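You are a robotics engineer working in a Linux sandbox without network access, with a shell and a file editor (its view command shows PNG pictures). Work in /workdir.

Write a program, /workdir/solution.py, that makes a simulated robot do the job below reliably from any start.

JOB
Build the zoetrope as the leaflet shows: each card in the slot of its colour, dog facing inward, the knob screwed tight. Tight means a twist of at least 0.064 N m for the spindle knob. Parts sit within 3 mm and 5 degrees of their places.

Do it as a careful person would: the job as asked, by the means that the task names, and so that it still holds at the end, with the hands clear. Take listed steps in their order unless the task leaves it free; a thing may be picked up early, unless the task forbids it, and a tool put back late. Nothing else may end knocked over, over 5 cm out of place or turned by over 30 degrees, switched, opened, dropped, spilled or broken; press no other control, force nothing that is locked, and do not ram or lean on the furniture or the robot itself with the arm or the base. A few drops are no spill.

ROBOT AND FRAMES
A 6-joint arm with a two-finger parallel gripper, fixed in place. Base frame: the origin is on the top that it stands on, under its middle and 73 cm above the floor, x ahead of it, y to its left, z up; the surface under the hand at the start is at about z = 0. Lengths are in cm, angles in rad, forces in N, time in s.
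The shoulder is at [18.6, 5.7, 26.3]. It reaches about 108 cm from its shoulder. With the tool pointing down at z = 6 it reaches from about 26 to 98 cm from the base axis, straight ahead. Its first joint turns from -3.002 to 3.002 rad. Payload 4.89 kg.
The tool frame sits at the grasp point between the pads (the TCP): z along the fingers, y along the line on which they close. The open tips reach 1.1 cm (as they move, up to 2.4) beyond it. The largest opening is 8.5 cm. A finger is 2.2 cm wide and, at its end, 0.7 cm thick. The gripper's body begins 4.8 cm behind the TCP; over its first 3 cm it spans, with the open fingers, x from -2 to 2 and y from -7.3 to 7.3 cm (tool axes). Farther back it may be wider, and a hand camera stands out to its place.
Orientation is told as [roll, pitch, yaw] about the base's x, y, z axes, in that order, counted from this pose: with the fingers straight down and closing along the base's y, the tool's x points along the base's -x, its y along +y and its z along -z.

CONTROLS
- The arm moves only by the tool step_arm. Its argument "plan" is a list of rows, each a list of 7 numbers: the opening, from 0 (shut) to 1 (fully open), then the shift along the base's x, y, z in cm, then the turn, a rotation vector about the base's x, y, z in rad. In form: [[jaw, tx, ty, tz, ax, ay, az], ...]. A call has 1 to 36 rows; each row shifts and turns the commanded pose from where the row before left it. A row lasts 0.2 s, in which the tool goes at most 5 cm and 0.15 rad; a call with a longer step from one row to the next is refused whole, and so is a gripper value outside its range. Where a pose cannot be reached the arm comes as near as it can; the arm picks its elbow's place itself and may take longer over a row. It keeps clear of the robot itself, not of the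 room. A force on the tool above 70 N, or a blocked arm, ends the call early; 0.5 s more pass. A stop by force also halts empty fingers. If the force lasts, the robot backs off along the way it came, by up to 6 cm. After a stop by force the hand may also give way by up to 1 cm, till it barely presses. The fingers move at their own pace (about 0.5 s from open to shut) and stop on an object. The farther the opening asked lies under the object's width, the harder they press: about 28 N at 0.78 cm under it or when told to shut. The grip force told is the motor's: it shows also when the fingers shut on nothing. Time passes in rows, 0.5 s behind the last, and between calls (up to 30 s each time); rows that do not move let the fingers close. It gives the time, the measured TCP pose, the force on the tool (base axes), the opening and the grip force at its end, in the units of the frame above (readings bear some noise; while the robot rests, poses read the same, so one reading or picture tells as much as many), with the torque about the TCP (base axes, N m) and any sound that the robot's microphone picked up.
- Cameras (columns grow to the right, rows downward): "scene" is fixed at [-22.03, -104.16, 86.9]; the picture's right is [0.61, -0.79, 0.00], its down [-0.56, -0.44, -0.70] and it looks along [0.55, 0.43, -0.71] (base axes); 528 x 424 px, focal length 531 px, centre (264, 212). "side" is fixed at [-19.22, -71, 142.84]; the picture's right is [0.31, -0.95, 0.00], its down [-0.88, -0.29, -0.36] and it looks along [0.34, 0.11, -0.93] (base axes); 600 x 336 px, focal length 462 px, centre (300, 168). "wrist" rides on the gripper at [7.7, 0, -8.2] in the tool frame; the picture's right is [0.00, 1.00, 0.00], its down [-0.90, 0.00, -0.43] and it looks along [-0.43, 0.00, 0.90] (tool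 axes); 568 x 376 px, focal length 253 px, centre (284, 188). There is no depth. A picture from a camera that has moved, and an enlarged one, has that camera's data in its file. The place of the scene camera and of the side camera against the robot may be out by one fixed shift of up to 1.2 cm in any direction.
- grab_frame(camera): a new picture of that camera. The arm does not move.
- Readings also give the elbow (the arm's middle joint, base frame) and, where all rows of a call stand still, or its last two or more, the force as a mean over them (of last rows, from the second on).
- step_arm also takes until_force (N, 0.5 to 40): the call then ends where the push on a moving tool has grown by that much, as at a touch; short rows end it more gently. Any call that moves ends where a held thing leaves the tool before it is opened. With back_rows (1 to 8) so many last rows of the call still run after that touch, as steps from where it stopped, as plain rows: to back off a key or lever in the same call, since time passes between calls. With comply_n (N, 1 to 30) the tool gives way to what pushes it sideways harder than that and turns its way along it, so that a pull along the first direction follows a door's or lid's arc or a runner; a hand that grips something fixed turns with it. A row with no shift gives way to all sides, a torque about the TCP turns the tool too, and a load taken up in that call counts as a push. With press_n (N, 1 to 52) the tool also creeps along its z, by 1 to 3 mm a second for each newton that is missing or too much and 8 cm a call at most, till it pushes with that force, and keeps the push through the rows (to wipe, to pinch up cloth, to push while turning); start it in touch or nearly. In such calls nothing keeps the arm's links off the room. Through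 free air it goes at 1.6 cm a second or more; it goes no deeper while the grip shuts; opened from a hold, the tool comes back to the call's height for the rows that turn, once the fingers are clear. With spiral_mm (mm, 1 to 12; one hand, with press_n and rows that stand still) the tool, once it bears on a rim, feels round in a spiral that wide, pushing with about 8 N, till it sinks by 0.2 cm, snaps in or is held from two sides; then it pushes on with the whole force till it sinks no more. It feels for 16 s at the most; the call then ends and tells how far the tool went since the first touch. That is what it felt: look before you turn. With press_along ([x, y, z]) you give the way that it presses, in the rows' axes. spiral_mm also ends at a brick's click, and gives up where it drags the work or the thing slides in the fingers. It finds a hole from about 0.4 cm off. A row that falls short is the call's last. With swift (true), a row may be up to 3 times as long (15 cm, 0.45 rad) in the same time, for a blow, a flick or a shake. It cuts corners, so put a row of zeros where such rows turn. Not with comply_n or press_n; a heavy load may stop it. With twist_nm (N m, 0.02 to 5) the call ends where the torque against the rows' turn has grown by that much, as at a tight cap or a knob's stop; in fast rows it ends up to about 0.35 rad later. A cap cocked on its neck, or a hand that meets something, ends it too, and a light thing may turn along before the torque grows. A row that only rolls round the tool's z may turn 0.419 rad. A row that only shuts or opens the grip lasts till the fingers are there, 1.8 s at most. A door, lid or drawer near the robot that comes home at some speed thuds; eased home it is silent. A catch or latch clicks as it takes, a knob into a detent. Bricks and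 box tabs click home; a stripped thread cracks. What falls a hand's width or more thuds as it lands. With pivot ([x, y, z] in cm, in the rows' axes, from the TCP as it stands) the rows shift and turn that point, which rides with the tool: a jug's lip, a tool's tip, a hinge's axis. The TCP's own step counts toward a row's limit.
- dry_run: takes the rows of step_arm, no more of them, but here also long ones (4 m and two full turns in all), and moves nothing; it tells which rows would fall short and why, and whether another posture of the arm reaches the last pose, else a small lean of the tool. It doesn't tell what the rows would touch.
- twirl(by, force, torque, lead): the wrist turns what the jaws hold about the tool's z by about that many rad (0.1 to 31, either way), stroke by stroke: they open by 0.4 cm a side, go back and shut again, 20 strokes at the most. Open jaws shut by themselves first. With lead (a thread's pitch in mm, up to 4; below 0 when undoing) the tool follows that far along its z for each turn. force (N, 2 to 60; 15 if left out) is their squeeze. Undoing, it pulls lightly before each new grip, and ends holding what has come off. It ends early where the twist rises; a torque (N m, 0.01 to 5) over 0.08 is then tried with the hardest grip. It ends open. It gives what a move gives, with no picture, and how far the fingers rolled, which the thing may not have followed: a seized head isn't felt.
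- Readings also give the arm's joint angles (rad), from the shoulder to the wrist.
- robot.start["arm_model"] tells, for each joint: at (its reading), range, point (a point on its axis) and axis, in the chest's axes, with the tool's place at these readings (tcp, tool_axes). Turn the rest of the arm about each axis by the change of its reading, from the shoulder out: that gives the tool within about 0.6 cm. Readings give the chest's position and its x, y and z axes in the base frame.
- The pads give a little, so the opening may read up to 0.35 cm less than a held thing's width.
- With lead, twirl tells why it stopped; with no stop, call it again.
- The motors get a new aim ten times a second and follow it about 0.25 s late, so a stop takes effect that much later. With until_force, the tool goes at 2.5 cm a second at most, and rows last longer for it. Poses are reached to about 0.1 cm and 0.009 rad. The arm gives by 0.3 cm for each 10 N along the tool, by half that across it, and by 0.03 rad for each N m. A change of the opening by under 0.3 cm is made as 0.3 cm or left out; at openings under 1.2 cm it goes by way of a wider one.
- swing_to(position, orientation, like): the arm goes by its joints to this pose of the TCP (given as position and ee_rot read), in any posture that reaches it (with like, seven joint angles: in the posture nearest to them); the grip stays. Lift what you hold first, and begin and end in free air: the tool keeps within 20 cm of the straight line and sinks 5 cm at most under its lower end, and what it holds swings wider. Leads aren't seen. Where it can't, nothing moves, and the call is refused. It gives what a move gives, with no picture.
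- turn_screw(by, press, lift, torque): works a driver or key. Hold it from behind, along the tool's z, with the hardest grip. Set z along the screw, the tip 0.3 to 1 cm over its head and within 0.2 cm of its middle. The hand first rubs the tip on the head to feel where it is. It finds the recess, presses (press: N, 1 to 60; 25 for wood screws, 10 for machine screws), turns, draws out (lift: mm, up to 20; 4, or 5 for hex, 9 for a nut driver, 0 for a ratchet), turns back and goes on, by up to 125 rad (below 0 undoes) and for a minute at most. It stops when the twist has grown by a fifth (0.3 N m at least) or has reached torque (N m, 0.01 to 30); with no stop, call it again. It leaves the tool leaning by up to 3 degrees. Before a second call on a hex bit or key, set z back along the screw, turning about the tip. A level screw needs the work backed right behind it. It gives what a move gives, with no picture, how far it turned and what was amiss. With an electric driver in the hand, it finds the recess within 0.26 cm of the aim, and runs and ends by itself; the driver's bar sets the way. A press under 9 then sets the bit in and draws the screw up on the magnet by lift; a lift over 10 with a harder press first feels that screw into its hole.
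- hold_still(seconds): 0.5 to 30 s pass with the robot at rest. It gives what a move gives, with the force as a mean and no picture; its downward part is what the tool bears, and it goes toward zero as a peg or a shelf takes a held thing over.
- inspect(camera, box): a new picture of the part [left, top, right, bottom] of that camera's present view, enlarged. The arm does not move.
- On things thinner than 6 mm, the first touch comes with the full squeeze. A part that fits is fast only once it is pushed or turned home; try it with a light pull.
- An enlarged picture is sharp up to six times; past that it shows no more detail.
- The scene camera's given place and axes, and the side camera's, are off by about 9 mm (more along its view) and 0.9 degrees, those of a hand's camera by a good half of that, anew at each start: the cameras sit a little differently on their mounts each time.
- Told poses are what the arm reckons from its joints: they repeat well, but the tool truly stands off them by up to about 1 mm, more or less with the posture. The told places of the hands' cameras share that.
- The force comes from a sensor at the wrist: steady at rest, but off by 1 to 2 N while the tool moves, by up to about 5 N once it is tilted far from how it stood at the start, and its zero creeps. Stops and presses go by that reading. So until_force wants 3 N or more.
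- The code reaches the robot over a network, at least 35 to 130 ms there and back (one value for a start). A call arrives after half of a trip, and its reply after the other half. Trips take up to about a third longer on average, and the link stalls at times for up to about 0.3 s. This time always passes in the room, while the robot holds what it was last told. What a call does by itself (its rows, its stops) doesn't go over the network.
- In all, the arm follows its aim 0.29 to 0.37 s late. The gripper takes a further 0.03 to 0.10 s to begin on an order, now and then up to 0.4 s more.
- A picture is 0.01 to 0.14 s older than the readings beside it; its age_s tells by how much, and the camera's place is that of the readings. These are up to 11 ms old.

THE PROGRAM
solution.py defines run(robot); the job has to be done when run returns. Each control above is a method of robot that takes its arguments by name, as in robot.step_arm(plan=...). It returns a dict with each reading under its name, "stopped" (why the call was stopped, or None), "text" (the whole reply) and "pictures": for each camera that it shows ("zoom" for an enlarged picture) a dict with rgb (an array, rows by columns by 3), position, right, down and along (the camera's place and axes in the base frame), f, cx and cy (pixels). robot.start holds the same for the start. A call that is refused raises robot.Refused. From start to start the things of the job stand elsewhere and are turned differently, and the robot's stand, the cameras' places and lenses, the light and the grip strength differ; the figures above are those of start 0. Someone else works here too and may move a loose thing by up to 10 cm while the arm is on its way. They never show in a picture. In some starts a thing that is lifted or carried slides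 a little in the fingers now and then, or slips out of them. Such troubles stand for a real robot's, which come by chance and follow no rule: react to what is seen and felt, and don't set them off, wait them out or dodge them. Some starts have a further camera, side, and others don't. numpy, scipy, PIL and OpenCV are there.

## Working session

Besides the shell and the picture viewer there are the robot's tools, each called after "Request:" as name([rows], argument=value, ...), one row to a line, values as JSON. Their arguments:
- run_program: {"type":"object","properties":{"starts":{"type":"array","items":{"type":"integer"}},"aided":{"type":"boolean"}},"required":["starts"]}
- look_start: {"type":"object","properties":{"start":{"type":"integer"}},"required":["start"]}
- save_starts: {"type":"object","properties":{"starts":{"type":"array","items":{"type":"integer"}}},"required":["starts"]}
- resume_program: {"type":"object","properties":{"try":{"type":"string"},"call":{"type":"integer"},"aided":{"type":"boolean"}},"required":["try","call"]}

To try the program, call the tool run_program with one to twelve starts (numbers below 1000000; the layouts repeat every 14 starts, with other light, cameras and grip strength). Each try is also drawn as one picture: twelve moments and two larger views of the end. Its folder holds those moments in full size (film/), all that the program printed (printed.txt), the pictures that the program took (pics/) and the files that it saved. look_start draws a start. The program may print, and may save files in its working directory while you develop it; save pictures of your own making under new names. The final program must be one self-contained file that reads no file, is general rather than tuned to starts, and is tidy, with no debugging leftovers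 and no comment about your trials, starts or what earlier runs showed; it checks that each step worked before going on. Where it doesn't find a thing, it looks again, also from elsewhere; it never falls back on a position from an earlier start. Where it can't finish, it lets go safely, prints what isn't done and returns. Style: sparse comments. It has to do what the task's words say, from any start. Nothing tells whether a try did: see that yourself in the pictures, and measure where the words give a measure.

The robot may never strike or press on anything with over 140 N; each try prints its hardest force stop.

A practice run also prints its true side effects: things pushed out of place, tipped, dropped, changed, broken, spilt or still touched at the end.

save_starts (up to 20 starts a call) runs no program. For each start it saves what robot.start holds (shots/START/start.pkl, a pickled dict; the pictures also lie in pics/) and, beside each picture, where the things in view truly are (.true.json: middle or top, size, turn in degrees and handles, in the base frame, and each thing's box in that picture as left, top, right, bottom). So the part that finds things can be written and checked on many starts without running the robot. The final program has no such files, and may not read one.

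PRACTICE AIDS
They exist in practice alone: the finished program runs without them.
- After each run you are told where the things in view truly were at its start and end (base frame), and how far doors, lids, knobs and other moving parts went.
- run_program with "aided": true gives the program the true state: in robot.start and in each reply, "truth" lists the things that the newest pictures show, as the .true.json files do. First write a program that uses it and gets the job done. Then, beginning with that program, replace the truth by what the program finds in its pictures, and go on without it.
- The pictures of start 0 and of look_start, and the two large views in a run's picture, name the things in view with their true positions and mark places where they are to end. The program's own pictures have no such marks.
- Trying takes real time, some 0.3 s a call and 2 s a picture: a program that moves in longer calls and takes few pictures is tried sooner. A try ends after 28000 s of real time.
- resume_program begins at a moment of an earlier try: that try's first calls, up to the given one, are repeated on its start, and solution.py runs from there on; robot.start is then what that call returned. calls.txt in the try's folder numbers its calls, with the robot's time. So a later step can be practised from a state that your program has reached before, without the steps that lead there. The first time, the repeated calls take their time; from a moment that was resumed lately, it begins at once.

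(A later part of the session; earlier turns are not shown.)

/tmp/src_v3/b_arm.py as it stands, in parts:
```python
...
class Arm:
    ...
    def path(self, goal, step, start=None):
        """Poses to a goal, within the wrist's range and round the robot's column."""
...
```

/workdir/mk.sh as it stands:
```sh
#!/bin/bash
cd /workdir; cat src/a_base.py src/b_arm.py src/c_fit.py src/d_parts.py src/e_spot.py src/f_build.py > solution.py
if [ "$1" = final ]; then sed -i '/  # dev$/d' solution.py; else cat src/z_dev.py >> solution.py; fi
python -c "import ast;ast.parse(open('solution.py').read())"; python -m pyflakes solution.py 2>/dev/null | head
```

```bash
cd /workdir && grep -v "     fit\|level" runs/066_start134/dev.txt | cut -c1-170 | head -60
```

```text
[0 0s]  > refind_foot
[6 835s]  > survey
[20 852s]  > set_card 4
[20 852s]  > stand_up teal card [ 29.8 -37.3   1.6]
[29 870s]    fallen None
[38 888s]    fallen (array([ 30.09, -29.34,   3.71]), array([ 0., -0., -1.]))
[39 888s]    edge grip [ 30.09 -29.34   7.83] [-0.  0. -1.] [ 0.    0.   -0.22]
[42 888s]    clearing [ 13.89 -44.43   7.09] [ 0.    0.43 -0.9 ] (-1.0471975511965976, array([0.39, 0.23]))
[44 898s]  > take teal card [ 30.09 -29.34   7.61] [ 30.09 -29.34   7.83]
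[50 910s]    lifted 0.28 22.4
[54 925s]    ! ['stopped in row 19: the force on the tool changed by as much as was ask'] [13.81, -44.5, 7.06] F [0.2, 0.4, 0.6] w 0.28
[54 925s]      lower 6.49 False 6.86 [0.2 0.4 0.6]
[57 930s]    ! ['heard: thud'] [13.84, -44.45, 16.42] F [0.3, 0.3, -0.1] w 1.6
[66 945s]    fallen (array([ 12.76, -45.12,   0.14]), array([0., 1., 0.]))
[67 945s]    edge grip [ 13.37 -44.76   2.11] [ 0.  0. -1.] [0.   1.97 4.6 ]
[69 945s]    clearing [ 11.98 -42.23   0.15] [0. 1. 0.] (2.6179938779914944, array([-0.,  0.]))
[69 945s]  > take_lightly teal card [  9.39 -47.07   0.14] [ 13.37 -44.76   2.11]
[74 967s]    ! ['stopped in row 19: the force on the tool changed by as much as was ask'] [13.37, -44.77, 1.91] F [0.2, 0.4, 1.2] w 6.0
[80 978s]    lifted 5.0 15.2
[89 998s]    ! ['stopped in row 15: the force on the tool changed by as much as was ask'] [15.94, -44.53, 2.15] F [-0.3, 0.3, 1.0] w 5.0
[89 998s]      lower -0.45 False 0.17 [-0.3  0.3  1. ]
[101 1013s]    fallen (array([ 15.31, -44.18,   0.07]), array([0., 1., 0.]))
[102 1013s]    edge grip [ 18.16 -45.83   2.28] [-0.61  0.36 -0.71] [0.   2.21 7.19]
[106 1013s]    clearing [ 15.95 -44.18  -0.  ] [-0. -0.  1.] (2.617993877991494, array([-0.68,  0.39]))
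[106 1013s]  > take_lightly teal card [ 11.94 -42.22   0.07] [ 18.16 -45.83   2.28]
[114 1036s]    ! ['stopped in row 16: the force on the tool changed by as much as was ask'] [18.17, -45.88, 2.12] F [-4.2, 2.8, 2.9] w 6.04
[120 1046s]    lifted 5.0 15.9
[129 1069s]    ! ['stopped in row 16: the force on the tool changed by as much as was ask'] [17.87, -45.33, 7.4] F [-4.1, 2.8, 3.2] w 5.0
[129 1069s]      lower -0.6 False 0.05 [-4.1  2.8  3.2]
[141 1085s]    fallen (array([ 19.77, -46.48,   0.19]), array([ 0., -1., -0.]))
[142 1085s]    edge grip [ 18.84 -45.94   2.28] [-0.61  0.36 -0.71] [ 0.   -2.09  2.82]
[146 1085s]    clearing [  8.75 -43.58   0.  ] [0. 0. 1.] (3.141592653589793, array([-0.79,  0.  ]))
[146 1085s]  > take_lightly teal card [ 16.4  -44.52   0.19] [ 18.84 -45.94   2.28]
[154 1108s]    ! ['stopped in row 17: the force on the tool changed by as much as was ask'] [18.86, -45.92, 2.14] F [-4.3, 2.8, 2.8] w 6.04
[160 1118s]    lifted 5.0 16.4
[169 1141s]    ! ['stopped in row 17: the force on the tool changed by as much as was ask'] [10.88, -43.59, 2.98] F [-3.6, 2.1, 2.3] w 5.0
[169 1141s]      lower -0.6 False 0.03 [-3.6  2.1  2.3]
[181 1158s]    fallen (array([  8.73, -43.57,   3.89]), array([-0.,  0.,  1.]))
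[193 1176s]  > take teal card [  8.73 -43.56   0.  ] [  8.73 -43.56   7.32]
[203 1193s]    lifted 0.28 21.7
[207 1196s]      hold change [-0.06 -0.    0.03] [-0.   -0.09 -0.  ] w 0.28
[207 1196s]      truth picture card [0.01 0.04 0.03] tilt 0 mine 0.2
[209 1203s]      lower 6.8 True 6.91 [-0.2  0.4  0.8]
[216 1214s]      lower 5.25 True 5.25 [-0.5  0.7  0.5]
[217 1217s]    ! ['stopped in row 11: the force on the tool changed by as much as was ask'] [6.89, -57.5, 11.9] F [-1.1, 0.7, 1.2] w 0.28
[217 1217s]      lower 3.72 False 4.47 [-1.1  0.7  1.2]
[224 1222s]    card check 4 [ 0.01  0.01 -0.01]
```

View /workdir/runs/066_start134/film.png

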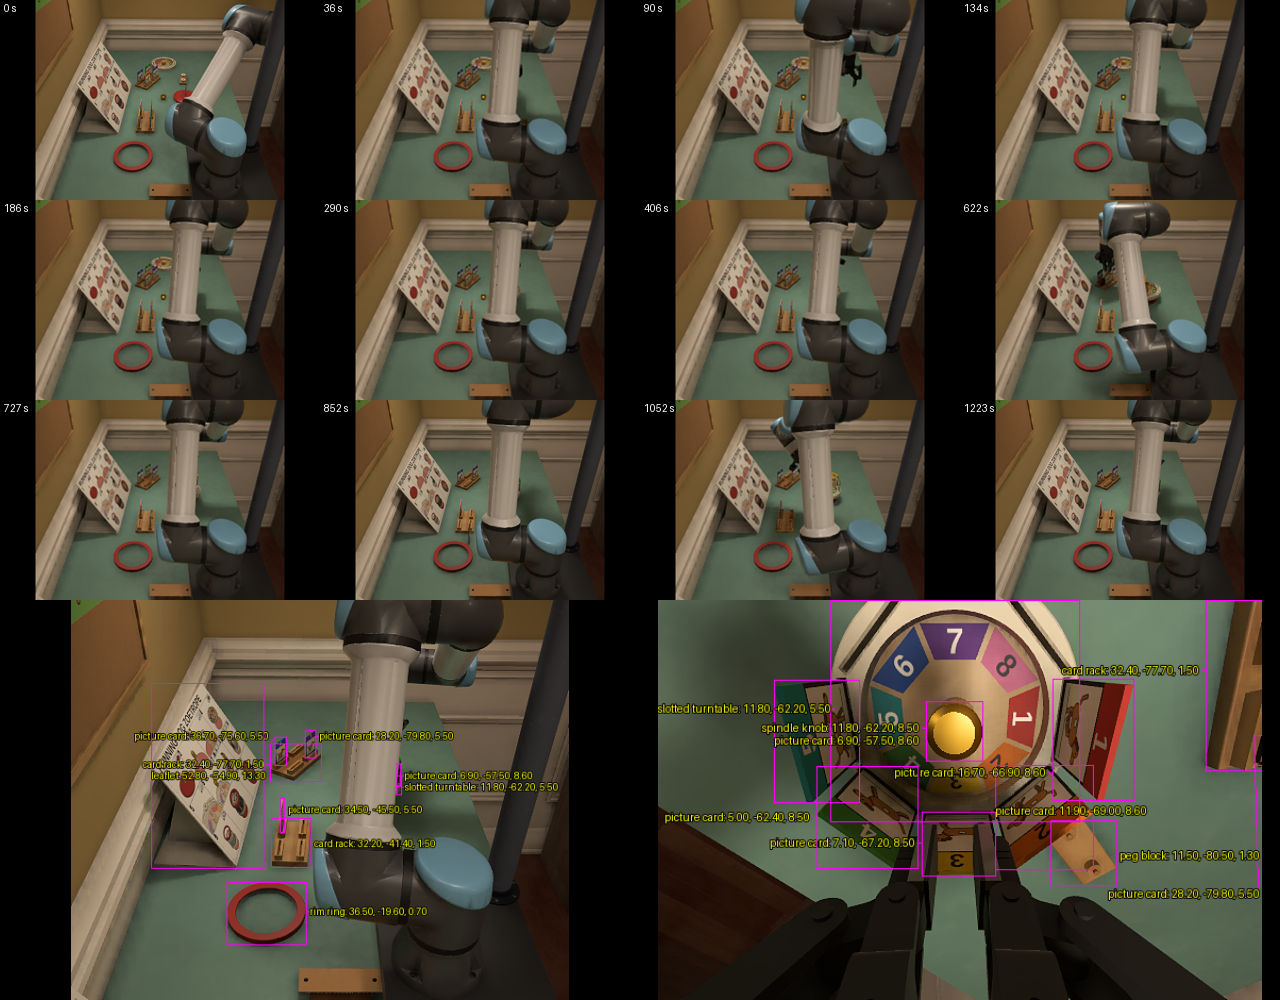

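```bash
cd /workdir && ./mk.sh final && awk 'length>120' solution.py | wc -l && cp solution.py final_v4.py && rm -rf /tmp/src_v4 && cp -r src /tmp/src_v4 && grep -c "# dev" solution.py
```

```text
0
0
```

Request:
run_program(starts=[136,137,138,139,140,141,142,143,144,145,146,147])

```text
start 136: the program ran to its end; ended at 1010 s after 716 calls; force stops 0; side effects: none; picture: runs/067_start136/film.png
truly, at the start (base frame, cm): zoetrope foot middle [35.7, -44.2, 4.1], turned 175.0 degrees; picture card middle [29.5, -31.7, 5.5], turned -90.0 degrees; picture card middle [34.8, -62.1, 5.5], turned -120.0 degrees; picture card middle [34.5, -23.8, 5.5], turned -90.0 degrees; picture card middle [35.2, -71.5, 5.5], turned -120.0 degrees; picture card middle [29.5, -23.7, 5.5], turned -90.0 degrees; picture card middle [39.2, -64.6, 5.5], turned -120.0 degrees; picture card middle [30.9, -69.1, 5.5], turned -120.0 degrees; picture card middle [34.5, -31.8, 5.5], turned -90.0 degrees; slotted turntable middle [36.6, -88.9, 1.4], turned 113.0 degrees; rim ring middle [48.6, -16.9, 0.7], turned 87.0 degrees; bearing collar middle [23.2, -27.0, 0.9], turned 13.0 degrees; nylon washer middle [21.0, -62.8, 2.3], turned 91.0 degrees; nylon washer middle [21.1, -68.4, 2.3], turned 91.0 degrees; spindle knob middle [19.3, -47.2, 1.2], turned -45.0 degrees; peg block middle [21.1, -65.6, 1.3], turned -89.0 degrees
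truly, at the end (base frame, cm): zoetrope foot middle [35.7, -44.2, 4.1], turned 172.0 degrees; picture card middle [29.8, -47.4, 8.6], turned 119.0 degrees; picture card middle [29.1, -42.2, 8.6], turned 74.0 degrees; picture card middle [32.5, -38.2, 8.6], turned 29.0 degrees; picture card middle [37.6, -37.6, 8.6], turned -16.0 degrees; picture card middle [41.6, -40.9, 8.6], turned -61.0 degrees; picture card middle [42.2, -46.1, 8.6], turned -106.0 degrees; picture card middle [39.0, -50.1, 8.6], turned -151.0 degrees; picture card middle [33.8, -50.7, 8.6], turned 164.0 degrees; slotted turntable middle [35.7, -44.1, 5.5], turned 119.0 degrees; rim ring middle [35.7, -44.2, 12.4], turned 31.0 degrees; bearing collar middle [35.7, -44.2, 2.9], turned -99.0 degrees; nylon washer middle [35.7, -44.1, 3.9], turned 107.0 degrees; nylon washer middle [35.7, -44.1, 7.0], turned 84.0 degrees; spindle knob middle [35.7, -44.2, 8.5], turned 151.0 degrees; leaflet middle [56.3, -49.2, 13.3], turned -86.0 degrees
The zoetrope is built.

start 137: the program ran to its end; ended at 1004 s after 755 calls; force stops 0; side effects: none; picture: runs/067_start137/film.png
truly, at the start (base frame, cm): zoetrope foot middle [16.3, -49.6, 4.1], turned 99.0 degrees; picture card middle [37.2, -47.6, 5.5], turned -94.0 degrees; picture card middle [36.4, -69.8, 5.5], turned -97.0 degrees; picture card middle [42.7, -39.9, 5.5], turned -94.0 degrees; picture card middle [40.5, -78.4, 5.5], turned -97.0 degrees; picture card middle [37.7, -39.6, 5.5], turned -94.0 degrees; picture card middle [41.4, -70.4, 5.5], turned -97.0 degrees; picture card middle [35.5, -77.8, 5.5], turned -97.0 degrees; picture card middle [42.2, -47.9, 5.5], turned -94.0 degrees; slotted turntable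 middle [20.8, -98.5, 1.4], turned -175.0 degrees; rim ring middle [51.6, -21.9, 0.7], turned -132.0 degrees; bearing collar middle [23.2, -64.0, 0.9], turned -110.0 degrees; nylon washer middle [10.5, -72.1, 2.3], turned 85.0 degrees; nylon washer middle [10.0, -77.7, 2.3], turned 85.0 degrees; spindle knob middle [27.5, -37.4, 1.2], turned -151.0 degrees; card rack middle [40.0, -43.8, 1.5], turned -94.0 degrees
truly, at the end (base frame, cm): zoetrope foot middle [16.4, -49.5, 4.1], turned 94.0 degrees; picture card middle [17.8, -56.2, 8.6], turned -168.0 degrees; picture card middle [12.7, -55.2, 8.6], turned 147.0 degrees; picture card middle [9.7, -50.9, 8.6], turned 102.0 degrees; picture card middle [10.7, -45.9, 8.6], turned 57.0 degrees; picture card middle [14.9, -42.9, 8.6], turned 12.0 degrees; picture card middle [20.0, -43.8, 8.6], turned -33.0 degrees; picture card middle [22.9, -48.1, 8.6], turned -78.0 degrees; picture card middle [22.0, -53.3, 8.6], turned -123.0 degrees; slotted turntable middle [16.4, -49.5, 5.5], turned -168.0 degrees; rim ring middle [16.3, -49.6, 12.3], turned -178.0 degrees; bearing collar middle [16.4, -49.6, 2.9], turned -122.0 degrees; nylon washer middle [16.4, -49.5, 3.9], turned 84.0 degrees; nylon washer middle [16.4, -49.5, 7.0], turned 84.0 degrees; spindle knob middle [16.4, -49.5, 8.5], turned -8.0 degrees; peg block middle [10.2, -74.9, 1.3], turned -95.0 degrees
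The zoetrope is built.

start 138: the program ran to its end; ended at 1053 s after 753 calls; force stops 0; side effects: none; picture: runs/067_start138/film.png
truly, at the start (base frame, cm): zoetrope foot middle [50.8, -31.4, 4.1], turned -49.0 degrees; picture card middle [44.1, -14.5, 5.5], turned -14.0 degrees; picture card middle [67.8, -25.0, 5.5], turned -50.0 degrees; picture card middle [37.6, -7.7, 5.5], turned -14.0 degrees; picture card middle [76.8, -27.8, 5.5], turned -50.0 degrees; picture card middle [36.3, -12.5, 5.5], turned -14.0 degrees; picture card middle [71.7, -21.7, 5.5], turned -50.0 degrees; picture card middle [73.0, -31.1, 5.5], turned -50.0 degrees; picture card middle [45.3, -9.7, 5.5], turned -14.0 degrees; slotted turntable middle [94.5, -46.1, 1.4], turned 64.0 degrees; rim ring middle [25.9, 7.9, 0.7], turned -79.0 degrees; bearing collar middle [34.9, -26.9, 0.9], turned -1.0 degrees; nylon washer middle [65.4, -38.7, 2.3], turned 127.0 degrees; nylon washer middle [68.8, -43.1, 2.3], turned 127.0 degrees; spindle knob middle [50.9, -5.3, 1.2], turned 123.0 degrees; card rack middle [40.8, -11.1, 1.5], turned -14.0 degrees
truly, at the end (base frame, cm): zoetrope foot middle [50.8, -31.3, 4.1], turned -53.0 degrees; picture card middle [45.8, -26.7, 8.6], turned 48.0 degrees; picture card middle [50.6, -24.5, 8.6], turned 3.0 degrees; picture card middle [55.4, -26.4, 8.6], turned -42.0 degrees; picture card middle [57.6, -31.1, 8.6], turned -87.0 degrees; picture card middle [55.8, -35.9, 8.6], turned -132.0 degrees; picture card middle [51.1, -38.1, 8.6], turned -178.0 degrees; picture card middle [46.2, -36.3, 8.6], turned 138.0 degrees; picture card middle [44.0, -31.6, 8.6], turned 93.0 degrees; slotted turntable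 middle [50.8, -31.3, 5.5], turned 48.0 degrees; rim ring middle [50.9, -31.2, 12.4], turned -159.0 degrees; bearing collar middle [50.8, -31.4, 2.9], turned 15.0 degrees; nylon washer middle [50.8, -31.3, 3.9], turned 119.0 degrees; nylon washer middle [50.8, -31.3, 7.0], turned 120.0 degrees; spindle knob middle [50.8, -31.3, 8.5], turned -38.0 degrees; peg block middle [67.1, -40.9, 1.3], turned -53.0 degrees
The zoetrope is built.

start 139: the program ran to its end; ended at 1166 s after 882 calls; force stops 0; side effects: none; picture: runs/067_start139/film.png
truly, at the start (base frame, cm): zoetrope foot middle [64.4, -28.7, 4.1], turned -179.0 degrees; picture card middle [59.7, -10.0, 5.5], turned -50.0 degrees; picture card middle [80.8, -33.6, 5.5], turned -51.0 degrees; picture card middle [58.4, -0.6, 5.5], turned -50.0 degrees; picture card middle [89.7, -36.7, 5.5], turned -51.0 degrees; picture card middle [54.6, -3.8, 5.5], turned -50.0 degrees; picture card middle [84.7, -30.5, 5.5], turned -51.0 degrees; picture card middle [85.8, -39.8, 5.5], turned -51.0 degrees; picture card middle [63.5, -6.8, 5.5], turned -50.0 degrees; slotted turntable middle [96.4, -51.4, 1.4], turned -137.0 degrees; rim ring middle [44.0, 10.4, 0.7], turned -41.0 degrees; bearing collar middle [57.5, -18.8, 0.9], turned -140.0 degrees; nylon washer middle [71.3, -44.1, 2.3], turned 105.0 degrees; nylon washer middle [72.7, -49.5, 2.3], turned 105.0 degrees; spindle knob middle [74.1, -17.4, 1.2], turned 41.0 degrees
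truly, at the end (base frame, cm): zoetrope foot middle [64.5, -28.7, 4.1], turned 177.0 degrees; picture card middle [70.6, -31.8, 8.6], turned -116.0 degrees; picture card middle [66.7, -35.2, 8.6], turned -161.0 degrees; picture card middle [61.5, -34.8, 8.6], turned 154.0 degrees; picture card middle [58.1, -31.0, 8.6], turned 109.0 degrees; picture card middle [58.4, -25.8, 8.6], turned 64.0 degrees; picture card middle [62.3, -22.3, 8.6], turned 19.0 degrees; picture card middle [67.5, -22.7, 8.6], turned -26.0 degrees; picture card middle [70.9, -26.6, 8.6], turned -71.0 degrees; slotted turntable middle [64.5, -28.8, 5.5], turned -116.0 degrees; rim ring middle [64.4, -28.8, 12.3], turned -64.0 degrees; nylon washer middle [64.5, -28.8, 3.9], turned 123.0 degrees; nylon washer middle [64.5, -28.7, 7.0], turned 142.0 degrees; spindle knob middle [64.5, -28.7, 8.5], turned 121.0 degrees; peg block middle [72.0, -46.8, 1.3], turned -75.0 degrees; card rack middle [85.3, -35.1, 1.5], turned -52.0 degrees
  the washer stopped 1.1 cm above its seat
  the washer stopped 1.2 cm above its seat
  the washer stopped 1.2 cm above its seat
The zoetrope is built.

start 140: the program ran to its end; ended at 1118 s after 819 calls; force stops 0; side effects: none; picture: runs/067_start140/film.png
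truly, at the start (base frame, cm): zoetrope foot middle [30.5, -55.3, 4.1], turned 112.0 degrees; picture card middle [34.9, -38.5, 5.5], turned -89.0 degrees; picture card middle [39.6, -68.7, 5.5], turned -90.0 degrees; picture card middle [39.7, -30.4, 5.5], turned -89.0 degrees; picture card middle [44.6, -76.7, 5.5], turned -90.0 degrees; picture card middle [34.7, -30.5, 5.5], turned -89.0 degrees; picture card middle [44.6, -68.7, 5.5], turned -90.0 degrees; picture card middle [39.6, -76.7, 5.5], turned -90.0 degrees; picture card middle [39.9, -38.4, 5.5], turned -89.0 degrees; slotted turntable middle [37.5, -93.0, 1.4], turned 8.0 degrees; rim ring middle [33.5, -13.5, 0.7], turned 114.0 degrees; bearing collar middle [17.6, -33.8, 0.9], turned -31.0 degrees; nylon washer middle [24.6, -74.5, 2.3], turned 55.0 degrees; nylon washer middle [21.4, -79.1, 2.3], turned 55.0 degrees; spindle knob middle [42.9, -60.7, 1.2], turned -108.0 degrees; card rack middle [37.3, -34.5, 1.5], turned -89.0 degrees
truly, at the end (base frame, cm): zoetrope foot middle [30.6, -55.4, 4.1], turned 108.0 degrees; picture card middle [30.1, -48.6, 8.6], turned 4.0 degrees; picture card middle [35.1, -50.3, 8.6], turned -41.0 degrees; picture card middle [37.4, -54.9, 8.6], turned -86.0 degrees; picture card middle [35.8, -59.8, 8.6], turned -131.0 degrees; picture card middle [31.2, -62.2, 8.6], turned -176.0 degrees; picture card middle [26.2, -60.6, 8.6], turned 139.0 degrees; picture card middle [23.9, -55.9, 8.6], turned 94.0 degrees; picture card middle [25.5, -51.0, 8.6], turned 49.0 degrees; slotted turntable middle [30.7, -55.4, 5.5], turned 4.0 degrees; rim ring middle [30.7, -55.4, 12.3], turned 110.0 degrees; nylon washer middle [30.6, -55.4, 3.9], turned 89.0 degrees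; nylon washer middle [30.7, -55.4, 7.0], turned 101.0 degrees; spindle knob middle [30.6, -55.4, 8.5], turned 28.0 degrees; card rack middle [42.2, -72.7, 1.5], turned -90.0 degrees; leaflet middle [58.1, -58.7, 13.3], turned -91.0 degrees
Trouble with the collar: it slipped out of the fingers
The zoetrope is built.

start 141: the program ran to its end; ended at 1064 s after 822 calls; force stops 0; side effects: none; picture: runs/067_start141/film.png
truly, at the start (base frame, cm): zoetrope foot middle [29.4, -48.2, 4.1], turned -11.0 degrees; picture card middle [24.7, -33.7, 5.5], turned -78.0 degrees; picture card middle [29.6, -64.4, 5.5], turned -77.0 degrees; picture card middle [27.9, -24.9, 5.5], turned -78.0 degrees; picture card middle [36.2, -71.0, 5.5], turned -77.0 degrees; picture card middle [23.0, -25.9, 5.5], turned -78.0 degrees; picture card middle [34.4, -63.2, 5.5], turned -77.0 degrees; picture card middle [31.4, -72.2, 5.5], turned -77.0 degrees; picture card middle [29.6, -32.7, 5.5], turned -78.0 degrees; slotted turntable middle [43.8, -89.9, 1.4], turned -118.0 degrees; rim ring middle [28.8, -7.1, 0.7], turned 178.0 degrees; bearing collar middle [45.5, -57.6, 0.9], turned -47.0 degrees; nylon washer middle [18.6, -66.2, 2.3], turned 102.0 degrees; nylon washer middle [19.8, -71.7, 2.3], turned 102.0 degrees; spindle knob middle [15.2, -59.5, 1.2], turned -63.0 degrees; card rack middle [26.3, -29.3, 1.5], turned -78.0 degrees
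truly, at the end (base frame, cm): zoetrope foot middle [29.5, -48.0, 4.1], turned -16.0 degrees; picture card middle [35.5, -51.1, 8.6], turned -118.0 degrees; picture card middle [31.5, -54.5, 8.6], turned -163.0 degrees; picture card middle [26.3, -54.0, 8.6], turned 152.0 degrees; picture card middle [23.1, -50.0, 8.6], turned 107.0 degrees; picture card middle [23.4, -44.9, 8.6], turned 62.0 degrees; picture card middle [27.4, -41.5, 8.6], turned 17.0 degrees; picture card middle [32.6, -42.0, 8.6], turned -28.0 degrees; picture card middle [36.0, -46.0, 8.6], turned -73.0 degrees; slotted turntable middle [29.5, -48.0, 5.5], turned -118.0 degrees; rim ring middle [29.4, -47.9, 12.3], turned -174.0 degrees; bearing collar middle [29.5, -48.0, 2.9], turned -162.0 degrees; nylon washer middle [29.5, -48.0, 3.9], turned 108.0 degrees; nylon washer middle [29.5, -48.0, 7.0], turned 110.0 degrees; spindle knob middle [29.5, -48.0, 8.5], turned 94.0 degrees; card rack middle [32.9, -67.7, 1.5], turned -77.0 degrees
  the orange card stopped 1.1 cm above its seat
The zoetrope is built.

start 142: the program ran to its end; ended at 1134 s after 796 calls; force stops 0; side effects: none; picture: runs/067_start142/film.png
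truly, at the start (base frame, cm): zoetrope foot middle [51.8, -19.1, 4.1], turned -39.0 degrees; picture card middle [49.6, -0.8, 5.5], turned -59.0 degrees; picture card middle [68.0, -24.5, 5.5], turned -39.0 degrees; picture card middle [49.8, 8.6, 5.5], turned -59.0 degrees; picture card middle [77.4, -25.7, 5.5], turned -39.0 degrees; picture card middle [45.5, 6.1, 5.5], turned -59.0 degrees; picture card middle [71.1, -20.6, 5.5], turned -39.0 degrees; picture card middle [74.2, -29.6, 5.5], turned -39.0 degrees; picture card middle [53.9, 1.8, 5.5], turned -59.0 degrees; slotted turntable middle [90.3, -39.2, 1.4], turned 166.0 degrees; rim ring middle [29.2, 17.0, 0.7], turned 136.0 degrees; bearing collar middle [57.4, -5.3, 0.9], turned -129.0 degrees; nylon washer middle [44.4, -35.2, 2.3], turned 154.0 degrees; nylon washer middle [49.4, -37.6, 2.3], turned 154.0 degrees; spindle knob middle [63.8, -13.0, 1.2], turned 37.0 degrees; card rack middle [49.7, 3.9, 1.5], turned -59.0 degrees
truly, at the end (base frame, cm): zoetrope foot middle [51.8, -19.1, 4.1], turned -42.0 degrees; picture card middle [48.3, -24.9, 8.6], turned 150.0 degrees; picture card middle [45.2, -20.9, 8.6], turned 105.0 degrees; picture card middle [45.9, -15.6, 8.6], turned 60.0 degrees; picture card middle [50.0, -12.5, 8.6], turned 15.0 degrees; picture card middle [55.2, -13.2, 8.6], turned -30.0 degrees; picture card middle [58.3, -17.3, 8.6], turned -75.0 degrees; picture card middle [57.6, -22.5, 8.6], turned -120.0 degrees; picture card middle [53.5, -25.7, 8.6], turned -165.0 degrees; slotted turntable middle [51.8, -19.1, 5.5], turned 150.0 degrees; rim ring middle [51.8, -19.0, 12.3], turned 96.0 degrees; bearing collar middle [51.8, -19.1, 2.9], turned 71.0 degrees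; spindle knob middle [51.8, -19.1, 8.5], turned 136.0 degrees; peg block middle [46.9, -36.4, 1.3], turned -26.0 degrees; card rack middle [72.7, -25.1, 1.5], turned -39.0 degrees; card rack middle [49.7, 3.9, 1.5], turned -59.0 degrees
  the yellow card stopped 1.0 cm above its seat
  the yellow card stopped 1.0 cm above its seat
  the yellow card stopped 0.9 cm above its seat
The zoetrope is built.

start 143: the program ran to its end; ended at 1094 s after 744 calls; force stops 0; side effects: none; picture: runs/067_start143/film.png
truly, at the start (base frame, cm): zoetrope foot middle [12.9, -57.1, 4.1], turned 100.0 degrees; picture card middle [32.7, -44.8, 5.5], turned -97.0 degrees; picture card middle [32.0, -72.7, 5.5], turned -77.0 degrees; picture card middle [38.6, -37.4, 5.5], turned -97.0 degrees; picture card middle [38.7, -79.3, 5.5], turned -77.0 degrees; picture card middle [33.6, -36.8, 5.5], turned -97.0 degrees; picture card middle [36.9, -71.5, 5.5], turned -77.0 degrees; picture card middle [33.8, -80.5, 5.5], turned -77.0 degrees; picture card middle [37.7, -45.4, 5.5], turned -97.0 degrees; slotted turntable middle [15.7, -91.9, 1.4], turned 37.0 degrees; rim ring middle [42.8, -17.2, 0.7], turned 55.0 degrees; bearing collar middle [32.7, -58.7, 0.9], turned -113.0 degrees; nylon washer middle [21.3, -69.5, 2.3], turned 75.0 degrees; nylon washer middle [19.8, -74.9, 2.3], turned 75.0 degrees; spindle knob middle [25.0, -38.0, 1.2], turned -55.0 degrees
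truly, at the end (base frame, cm): zoetrope foot middle [12.9, -57.1, 4.1], turned 98.0 degrees; picture card middle [19.1, -59.6, 8.6], turned -112.0 degrees; picture card middle [15.6, -63.4, 8.6], turned -157.0 degrees; picture card middle [10.4, -63.5, 8.6], turned 158.0 degrees; picture card middle [6.6, -59.8, 8.6], turned 113.0 degrees; picture card middle [6.5, -54.6, 8.6], turned 68.0 degrees; picture card middle [10.1, -50.9, 8.6], turned 23.0 degrees; picture card middle [15.3, -50.8, 8.6], turned -22.0 degrees; picture card middle [19.1, -54.5, 8.6], turned -67.0 degrees; slotted turntable middle [12.8, -57.1, 5.5], turned -112.0 degrees; rim ring middle [12.8, -57.2, 12.3], turned -29.0 degrees; bearing collar middle [12.8, -57.1, 2.9], turned -153.0 degrees; nylon washer middle [12.8, -57.1, 3.9], turned 78.0 degrees; nylon washer middle [12.8, -57.1, 7.0], turned 60.0 degrees; spindle knob middle [12.9, -57.1, 8.5], turned 26.0 degrees; peg block middle [20.6, -72.2, 1.3], turned -105.0 degrees
Trouble with the turntable: the fingers met something on the way to the turntable
The zoetrope is built.

start 144: the program ran to its end; ended at 1053 s after 739 calls; force stops 0; side effects: none; picture: runs/067_start144/film.png
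truly, at the start (base frame, cm): zoetrope foot middle [56.7, -14.7, 4.1], turned -78.0 degrees; picture card middle [40.8, -1.5, 5.5], turned -21.0 degrees; picture card middle [71.3, -23.8, 5.5], turned -29.0 degrees; picture card middle [35.0, 6.0, 5.5], turned -21.0 degrees; picture card middle [80.7, -23.3, 5.5], turned -29.0 degrees; picture card middle [33.3, 1.3, 5.5], turned -21.0 degrees; picture card middle [73.7, -19.4, 5.5], turned -29.0 degrees; picture card middle [78.3, -27.7, 5.5], turned -29.0 degrees; picture card middle [42.5, 3.2, 5.5], turned -21.0 degrees; slotted turntable middle [89.4, -44.3, 1.4], turned -74.0 degrees; rim ring middle [23.7, 15.5, 0.7], turned 52.0 degrees; bearing collar middle [71.9, -11.2, 0.9], turned -49.0 degrees; nylon washer middle [56.8, -37.2, 2.3], turned 135.0 degrees; nylon washer middle [60.8, -41.1, 2.3], turned 135.0 degrees; spindle knob middle [50.0, 10.5, 1.2], turned 114.0 degrees; card rack middle [37.9, 2.2, 1.5], turned -21.0 degrees
truly, at the end (base frame, cm): zoetrope foot middle [56.7, -14.7, 4.1], turned -81.0 degrees; picture card middle [62.3, -10.9, 8.6], turned -56.0 degrees; picture card middle [63.4, -16.0, 8.6], turned -101.0 degrees; picture card middle [60.5, -20.4, 8.6], turned -146.0 degrees; picture card middle [55.4, -21.4, 8.6], turned 169.0 degrees; picture card middle [51.0, -18.5, 8.6], turned 124.0 degrees; picture card middle [50.0, -13.4, 8.6], turned 79.0 degrees; picture card middle [52.9, -9.1, 8.6], turned 34.0 degrees; picture card middle [57.9, -8.1, 8.6], turned -11.0 degrees; slotted turntable middle [56.7, -14.7, 5.5], turned -56.0 degrees; rim ring middle [56.7, -14.8, 12.3], turned 83.0 degrees; bearing collar middle [56.7, -14.7, 2.9], turned -128.0 degrees;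 nylon washer middle [56.7, -14.7, 3.9], turned 150.0 degrees; nylon washer middle [56.7, -14.7, 7.0], turned 150.0 degrees; spindle knob middle [56.7, -14.7, 8.5], turned -145.0 degrees; card rack middle [76.0, -23.5, 1.5], turned -29.0 degrees
The zoetrope is built.

start 145: the program ran to its end; ended at 1095 s after 780 calls; force stops 0; side effects: none; picture: runs/067_start145/film.png
truly, at the start (base frame, cm): zoetrope foot middle [16.0, -54.8, 4.1], turned -55.0 degrees; picture card middle [29.3, -42.8, 5.5], turned -93.0 degrees; picture card middle [29.9, -70.2, 5.5], turned -93.0 degrees; picture card middle [34.7, -35.1, 5.5], turned -93.0 degrees; picture card middle [34.5, -78.4, 5.5], turned -93.0 degrees; picture card middle [29.7, -34.8, 5.5], turned -93.0 degrees; picture card middle [34.8, -70.4, 5.5], turned -93.0 degrees; picture card middle [29.5, -78.2, 5.5], turned -93.0 degrees; picture card middle [34.3, -43.1, 5.5], turned -93.0 degrees; slotted turntable middle [14.7, -96.6, 1.4], turned -53.0 degrees; rim ring middle [31.8, -17.6, 0.7], turned -143.0 degrees; bearing collar middle [31.0, -62.7, 0.9], turned 107.0 degrees; nylon washer middle [21.4, -72.4, 2.3], turned 93.0 degrees; nylon washer middle [21.7, -78.0, 2.3], turned 93.0 degrees; spindle knob middle [31.7, -53.6, 1.2], turned -14.0 degrees; card rack middle [32.0, -38.9, 1.5], turned -93.0 degrees
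truly, at the end (base frame, cm): zoetrope foot middle [16.0, -54.9, 4.1], turned -58.0 degrees; picture card middle [21.7, -51.3, 8.6], turned -58.0 degrees; picture card middle [22.6, -56.4, 8.6], turned -103.0 degrees; picture card middle [19.7, -60.6, 8.6], turned -148.0 degrees; picture card middle [14.5, -61.5, 8.6], turned 167.0 degrees; picture card middle [10.3, -58.6, 8.6], turned 122.0 degrees; picture card middle [9.3, -53.5, 8.6], turned 77.0 degrees; picture card middle [12.3, -49.2, 8.6], turned 32.0 degrees; picture card middle [17.4, -48.3, 8.6], turned -13.0 degrees; slotted turntable middle [16.0, -54.9, 5.5], turned -58.0 degrees; rim ring middle [16.0, -54.8, 12.3], turned -176.0 degrees; bearing collar middle [16.0, -54.9, 2.9], turned 91.0 degrees; nylon washer middle [16.0, -54.9, 3.9], turned 53.0 degrees; nylon washer middle [16.0, -54.9, 7.0], turned 135.0 degrees; spindle knob middle [16.0, -54.9, 8.5], turned -17.0 degrees; peg block middle [21.5, -75.2, 1.3], turned -87.0 degrees
  the washer stopped 1.2 cm above its seat
  the washer stopped 1.2 cm above its seat
  the washer stopped 1.2 cm above its seat
  the purple card stopped 1.0 cm above its seat
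The zoetrope is built.

start 146: the program ran to its end; ended at 1169 s after 821 calls; force stops 0; side effects: none; picture: runs/067_start146/film.png
truly, at the start (base frame, cm): zoetrope foot middle [31.0, -61.8, 4.1], turned -16.0 degrees; picture card middle [25.0, -40.2, 5.5], turned -106.0 degrees; picture card middle [34.5, -76.5, 5.5], turned -93.0 degrees; picture card middle [32.1, -33.9, 5.5], turned -106.0 degrees; picture card middle [39.0, -84.8, 5.5], turned -93.0 degrees; picture card middle [27.3, -32.5, 5.5], turned -106.0 degrees; picture card middle [39.5, -76.8, 5.5], turned -93.0 degrees; picture card middle [34.0, -84.5, 5.5], turned -93.0 degrees; picture card middle [29.8, -41.6, 5.5], turned -106.0 degrees; slotted turntable middle [16.8, -96.1, 1.4], turned 114.0 degrees; rim ring middle [45.2, -24.8, 0.7], turned -87.0 degrees; bearing collar middle [16.2, -57.8, 0.9], turned -48.0 degrees; nylon washer middle [15.9, -73.8, 2.3], turned 96.0 degrees; nylon washer middle [16.4, -79.4, 2.3], turned 96.0 degrees; spindle knob middle [11.2, -50.8, 1.2], turned 149.0 degrees
truly, at the end (base frame, cm): zoetrope foot middle [26.9, -58.1, 4.1], turned -21.0 degrees; picture card middle [20.8, -61.1, 8.6], turned 117.0 degrees; picture card middle [20.4, -56.0, 8.6], turned 72.0 degrees; picture card middle [23.7, -52.0, 8.6], turned 27.0 degrees; picture card middle [28.9, -51.5, 8.6], turned -18.0 degrees; picture card middle [32.8, -54.9, 8.6], turned -63.0 degrees; picture card middle [33.4, -60.1, 8.6], turned -108.0 degrees; picture card middle [30.0, -64.0, 8.6], turned -153.0 degrees; picture card middle [24.8, -64.5, 8.6], turned 162.0 degrees; slotted turntable middle [26.9, -58.0, 5.5], turned 117.0 degrees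; rim ring middle [26.9, -58.1, 12.4], turned -124.0 degrees; bearing collar middle [26.9, -58.0, 2.9], turned -123.0 degrees; nylon washer middle [26.9, -58.0, 3.9], turned 116.0 degrees; nylon washer middle [26.9, -58.0, 7.0], turned 132.0 degrees; spindle knob middle [26.9, -58.1, 8.5], turned -35.0 degrees; peg block middle [16.2, -76.6, 1.3], turned -84.0 degrees
Trouble with the foot: the foot has moved
Trouble with the turntable: it slipped out of the fingers
Trouble with the ring: it slipped out of the fingers
The zoetrope is built.

start 147: the program ran to its end; ended at 1070 s after 768 calls; force stops 0; side effects: none; picture: runs/067_start147/film.png
truly, at the start (base frame, cm): zoetrope foot middle [57.0, -30.3, 4.1], turned 54.0 degrees; picture card middle [54.7, -13.7, 5.5], turned -46.0 degrees; picture card middle [76.4, -33.3, 5.5], turned -43.0 degrees; picture card middle [52.7, -4.5, 5.5], turned -46.0 degrees; picture card middle [85.6, -35.1, 5.5], turned -43.0 degrees; picture card middle [49.2, -8.0, 5.5], turned -46.0 degrees; picture card middle [79.8, -29.6, 5.5], turned -43.0 degrees; picture card middle [82.2, -38.7, 5.5], turned -43.0 degrees; picture card middle [58.3, -10.2, 5.5], turned -46.0 degrees; slotted turntable middle [92.6, -53.9, 1.4], turned -22.0 degrees; rim ring middle [43.9, 16.7, 0.7], turned 167.0 degrees; bearing collar middle [47.7, -15.3, 0.9], turned -8.0 degrees; nylon washer middle [64.9, -39.7, 2.3], turned 116.0 degrees; nylon washer middle [67.4, -44.7, 2.3], turned 116.0 degrees; spindle knob middle [32.6, -14.2, 1.2], turned 13.0 degrees
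truly, at the end (base frame, cm): zoetrope foot middle [57.0, -30.2, 4.1], turned 50.0 degrees; picture card middle [61.0, -24.8, 8.6], turned -36.0 degrees; picture card middle [63.6, -29.2, 8.6], turned -81.0 degrees; picture card middle [62.5, -34.3, 8.6], turned -126.0 degrees; picture card middle [58.1, -37.0, 8.6], turned -171.0 degrees; picture card middle [53.0, -35.8, 8.6], turned 144.0 degrees; picture card middle [50.3, -31.4, 8.6], turned 99.0 degrees; picture card middle [51.4, -26.3, 8.6], turned 54.0 degrees; picture card middle [55.9, -23.6, 8.6], turned 9.0 degrees; slotted turntable middle [57.0, -30.3, 5.5], turned -36.0 degrees; rim ring middle [56.9, -30.4, 12.3], turned 92.0 degrees; nylon washer middle [57.0, -30.3, 3.9], turned -69.0 degrees; nylon washer middle [57.0, -30.3, 7.0], turned 109.0 degrees; spindle knob middle [57.0, -30.2, 8.5], turned 166.0 degrees; peg block middle [66.1, -42.2, 1.3], turned -64.0 degrees; card rack middle [81.0, -34.2, 1.5], turned -43.0 degrees
The zoetrope is built.
```

```bash
cd /workdir && cat > endm.py <<'E'
import sys,glob,cv2,numpy as np,os
ims=[]
for d in sorted(glob.glob(f'runs/{sys.argv[1]}_start*')):
    fs=sorted(glob.glob(d+'/pics/*_zoom.png')+glob.glob(d+'/pics/*_wrist.png'),key=lambda f:int(os.path.basename(f).split('_')[0]))
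    im=cv2.resize(np.clip(cv2.imread(fs[-1])*1.3,0,255).astype(np.uint8),(426,282)); cv2.putText(im,d[-3:],(4,18),0,0.7,(255,255,255),2); ims.append(im)
while len(ims)%4: ims.append(0*ims[0])
cv2.imwrite('/tmp/a.png',np.vstack([np.hstack(ims[i:i+4]) for i in range(0,len(ims),4)]))
E
python endm.py 067; ls runs/067_start136 | tr '\n' ' '
```

```text
calls.txt film film.png pics printed.txt solution.py 
```

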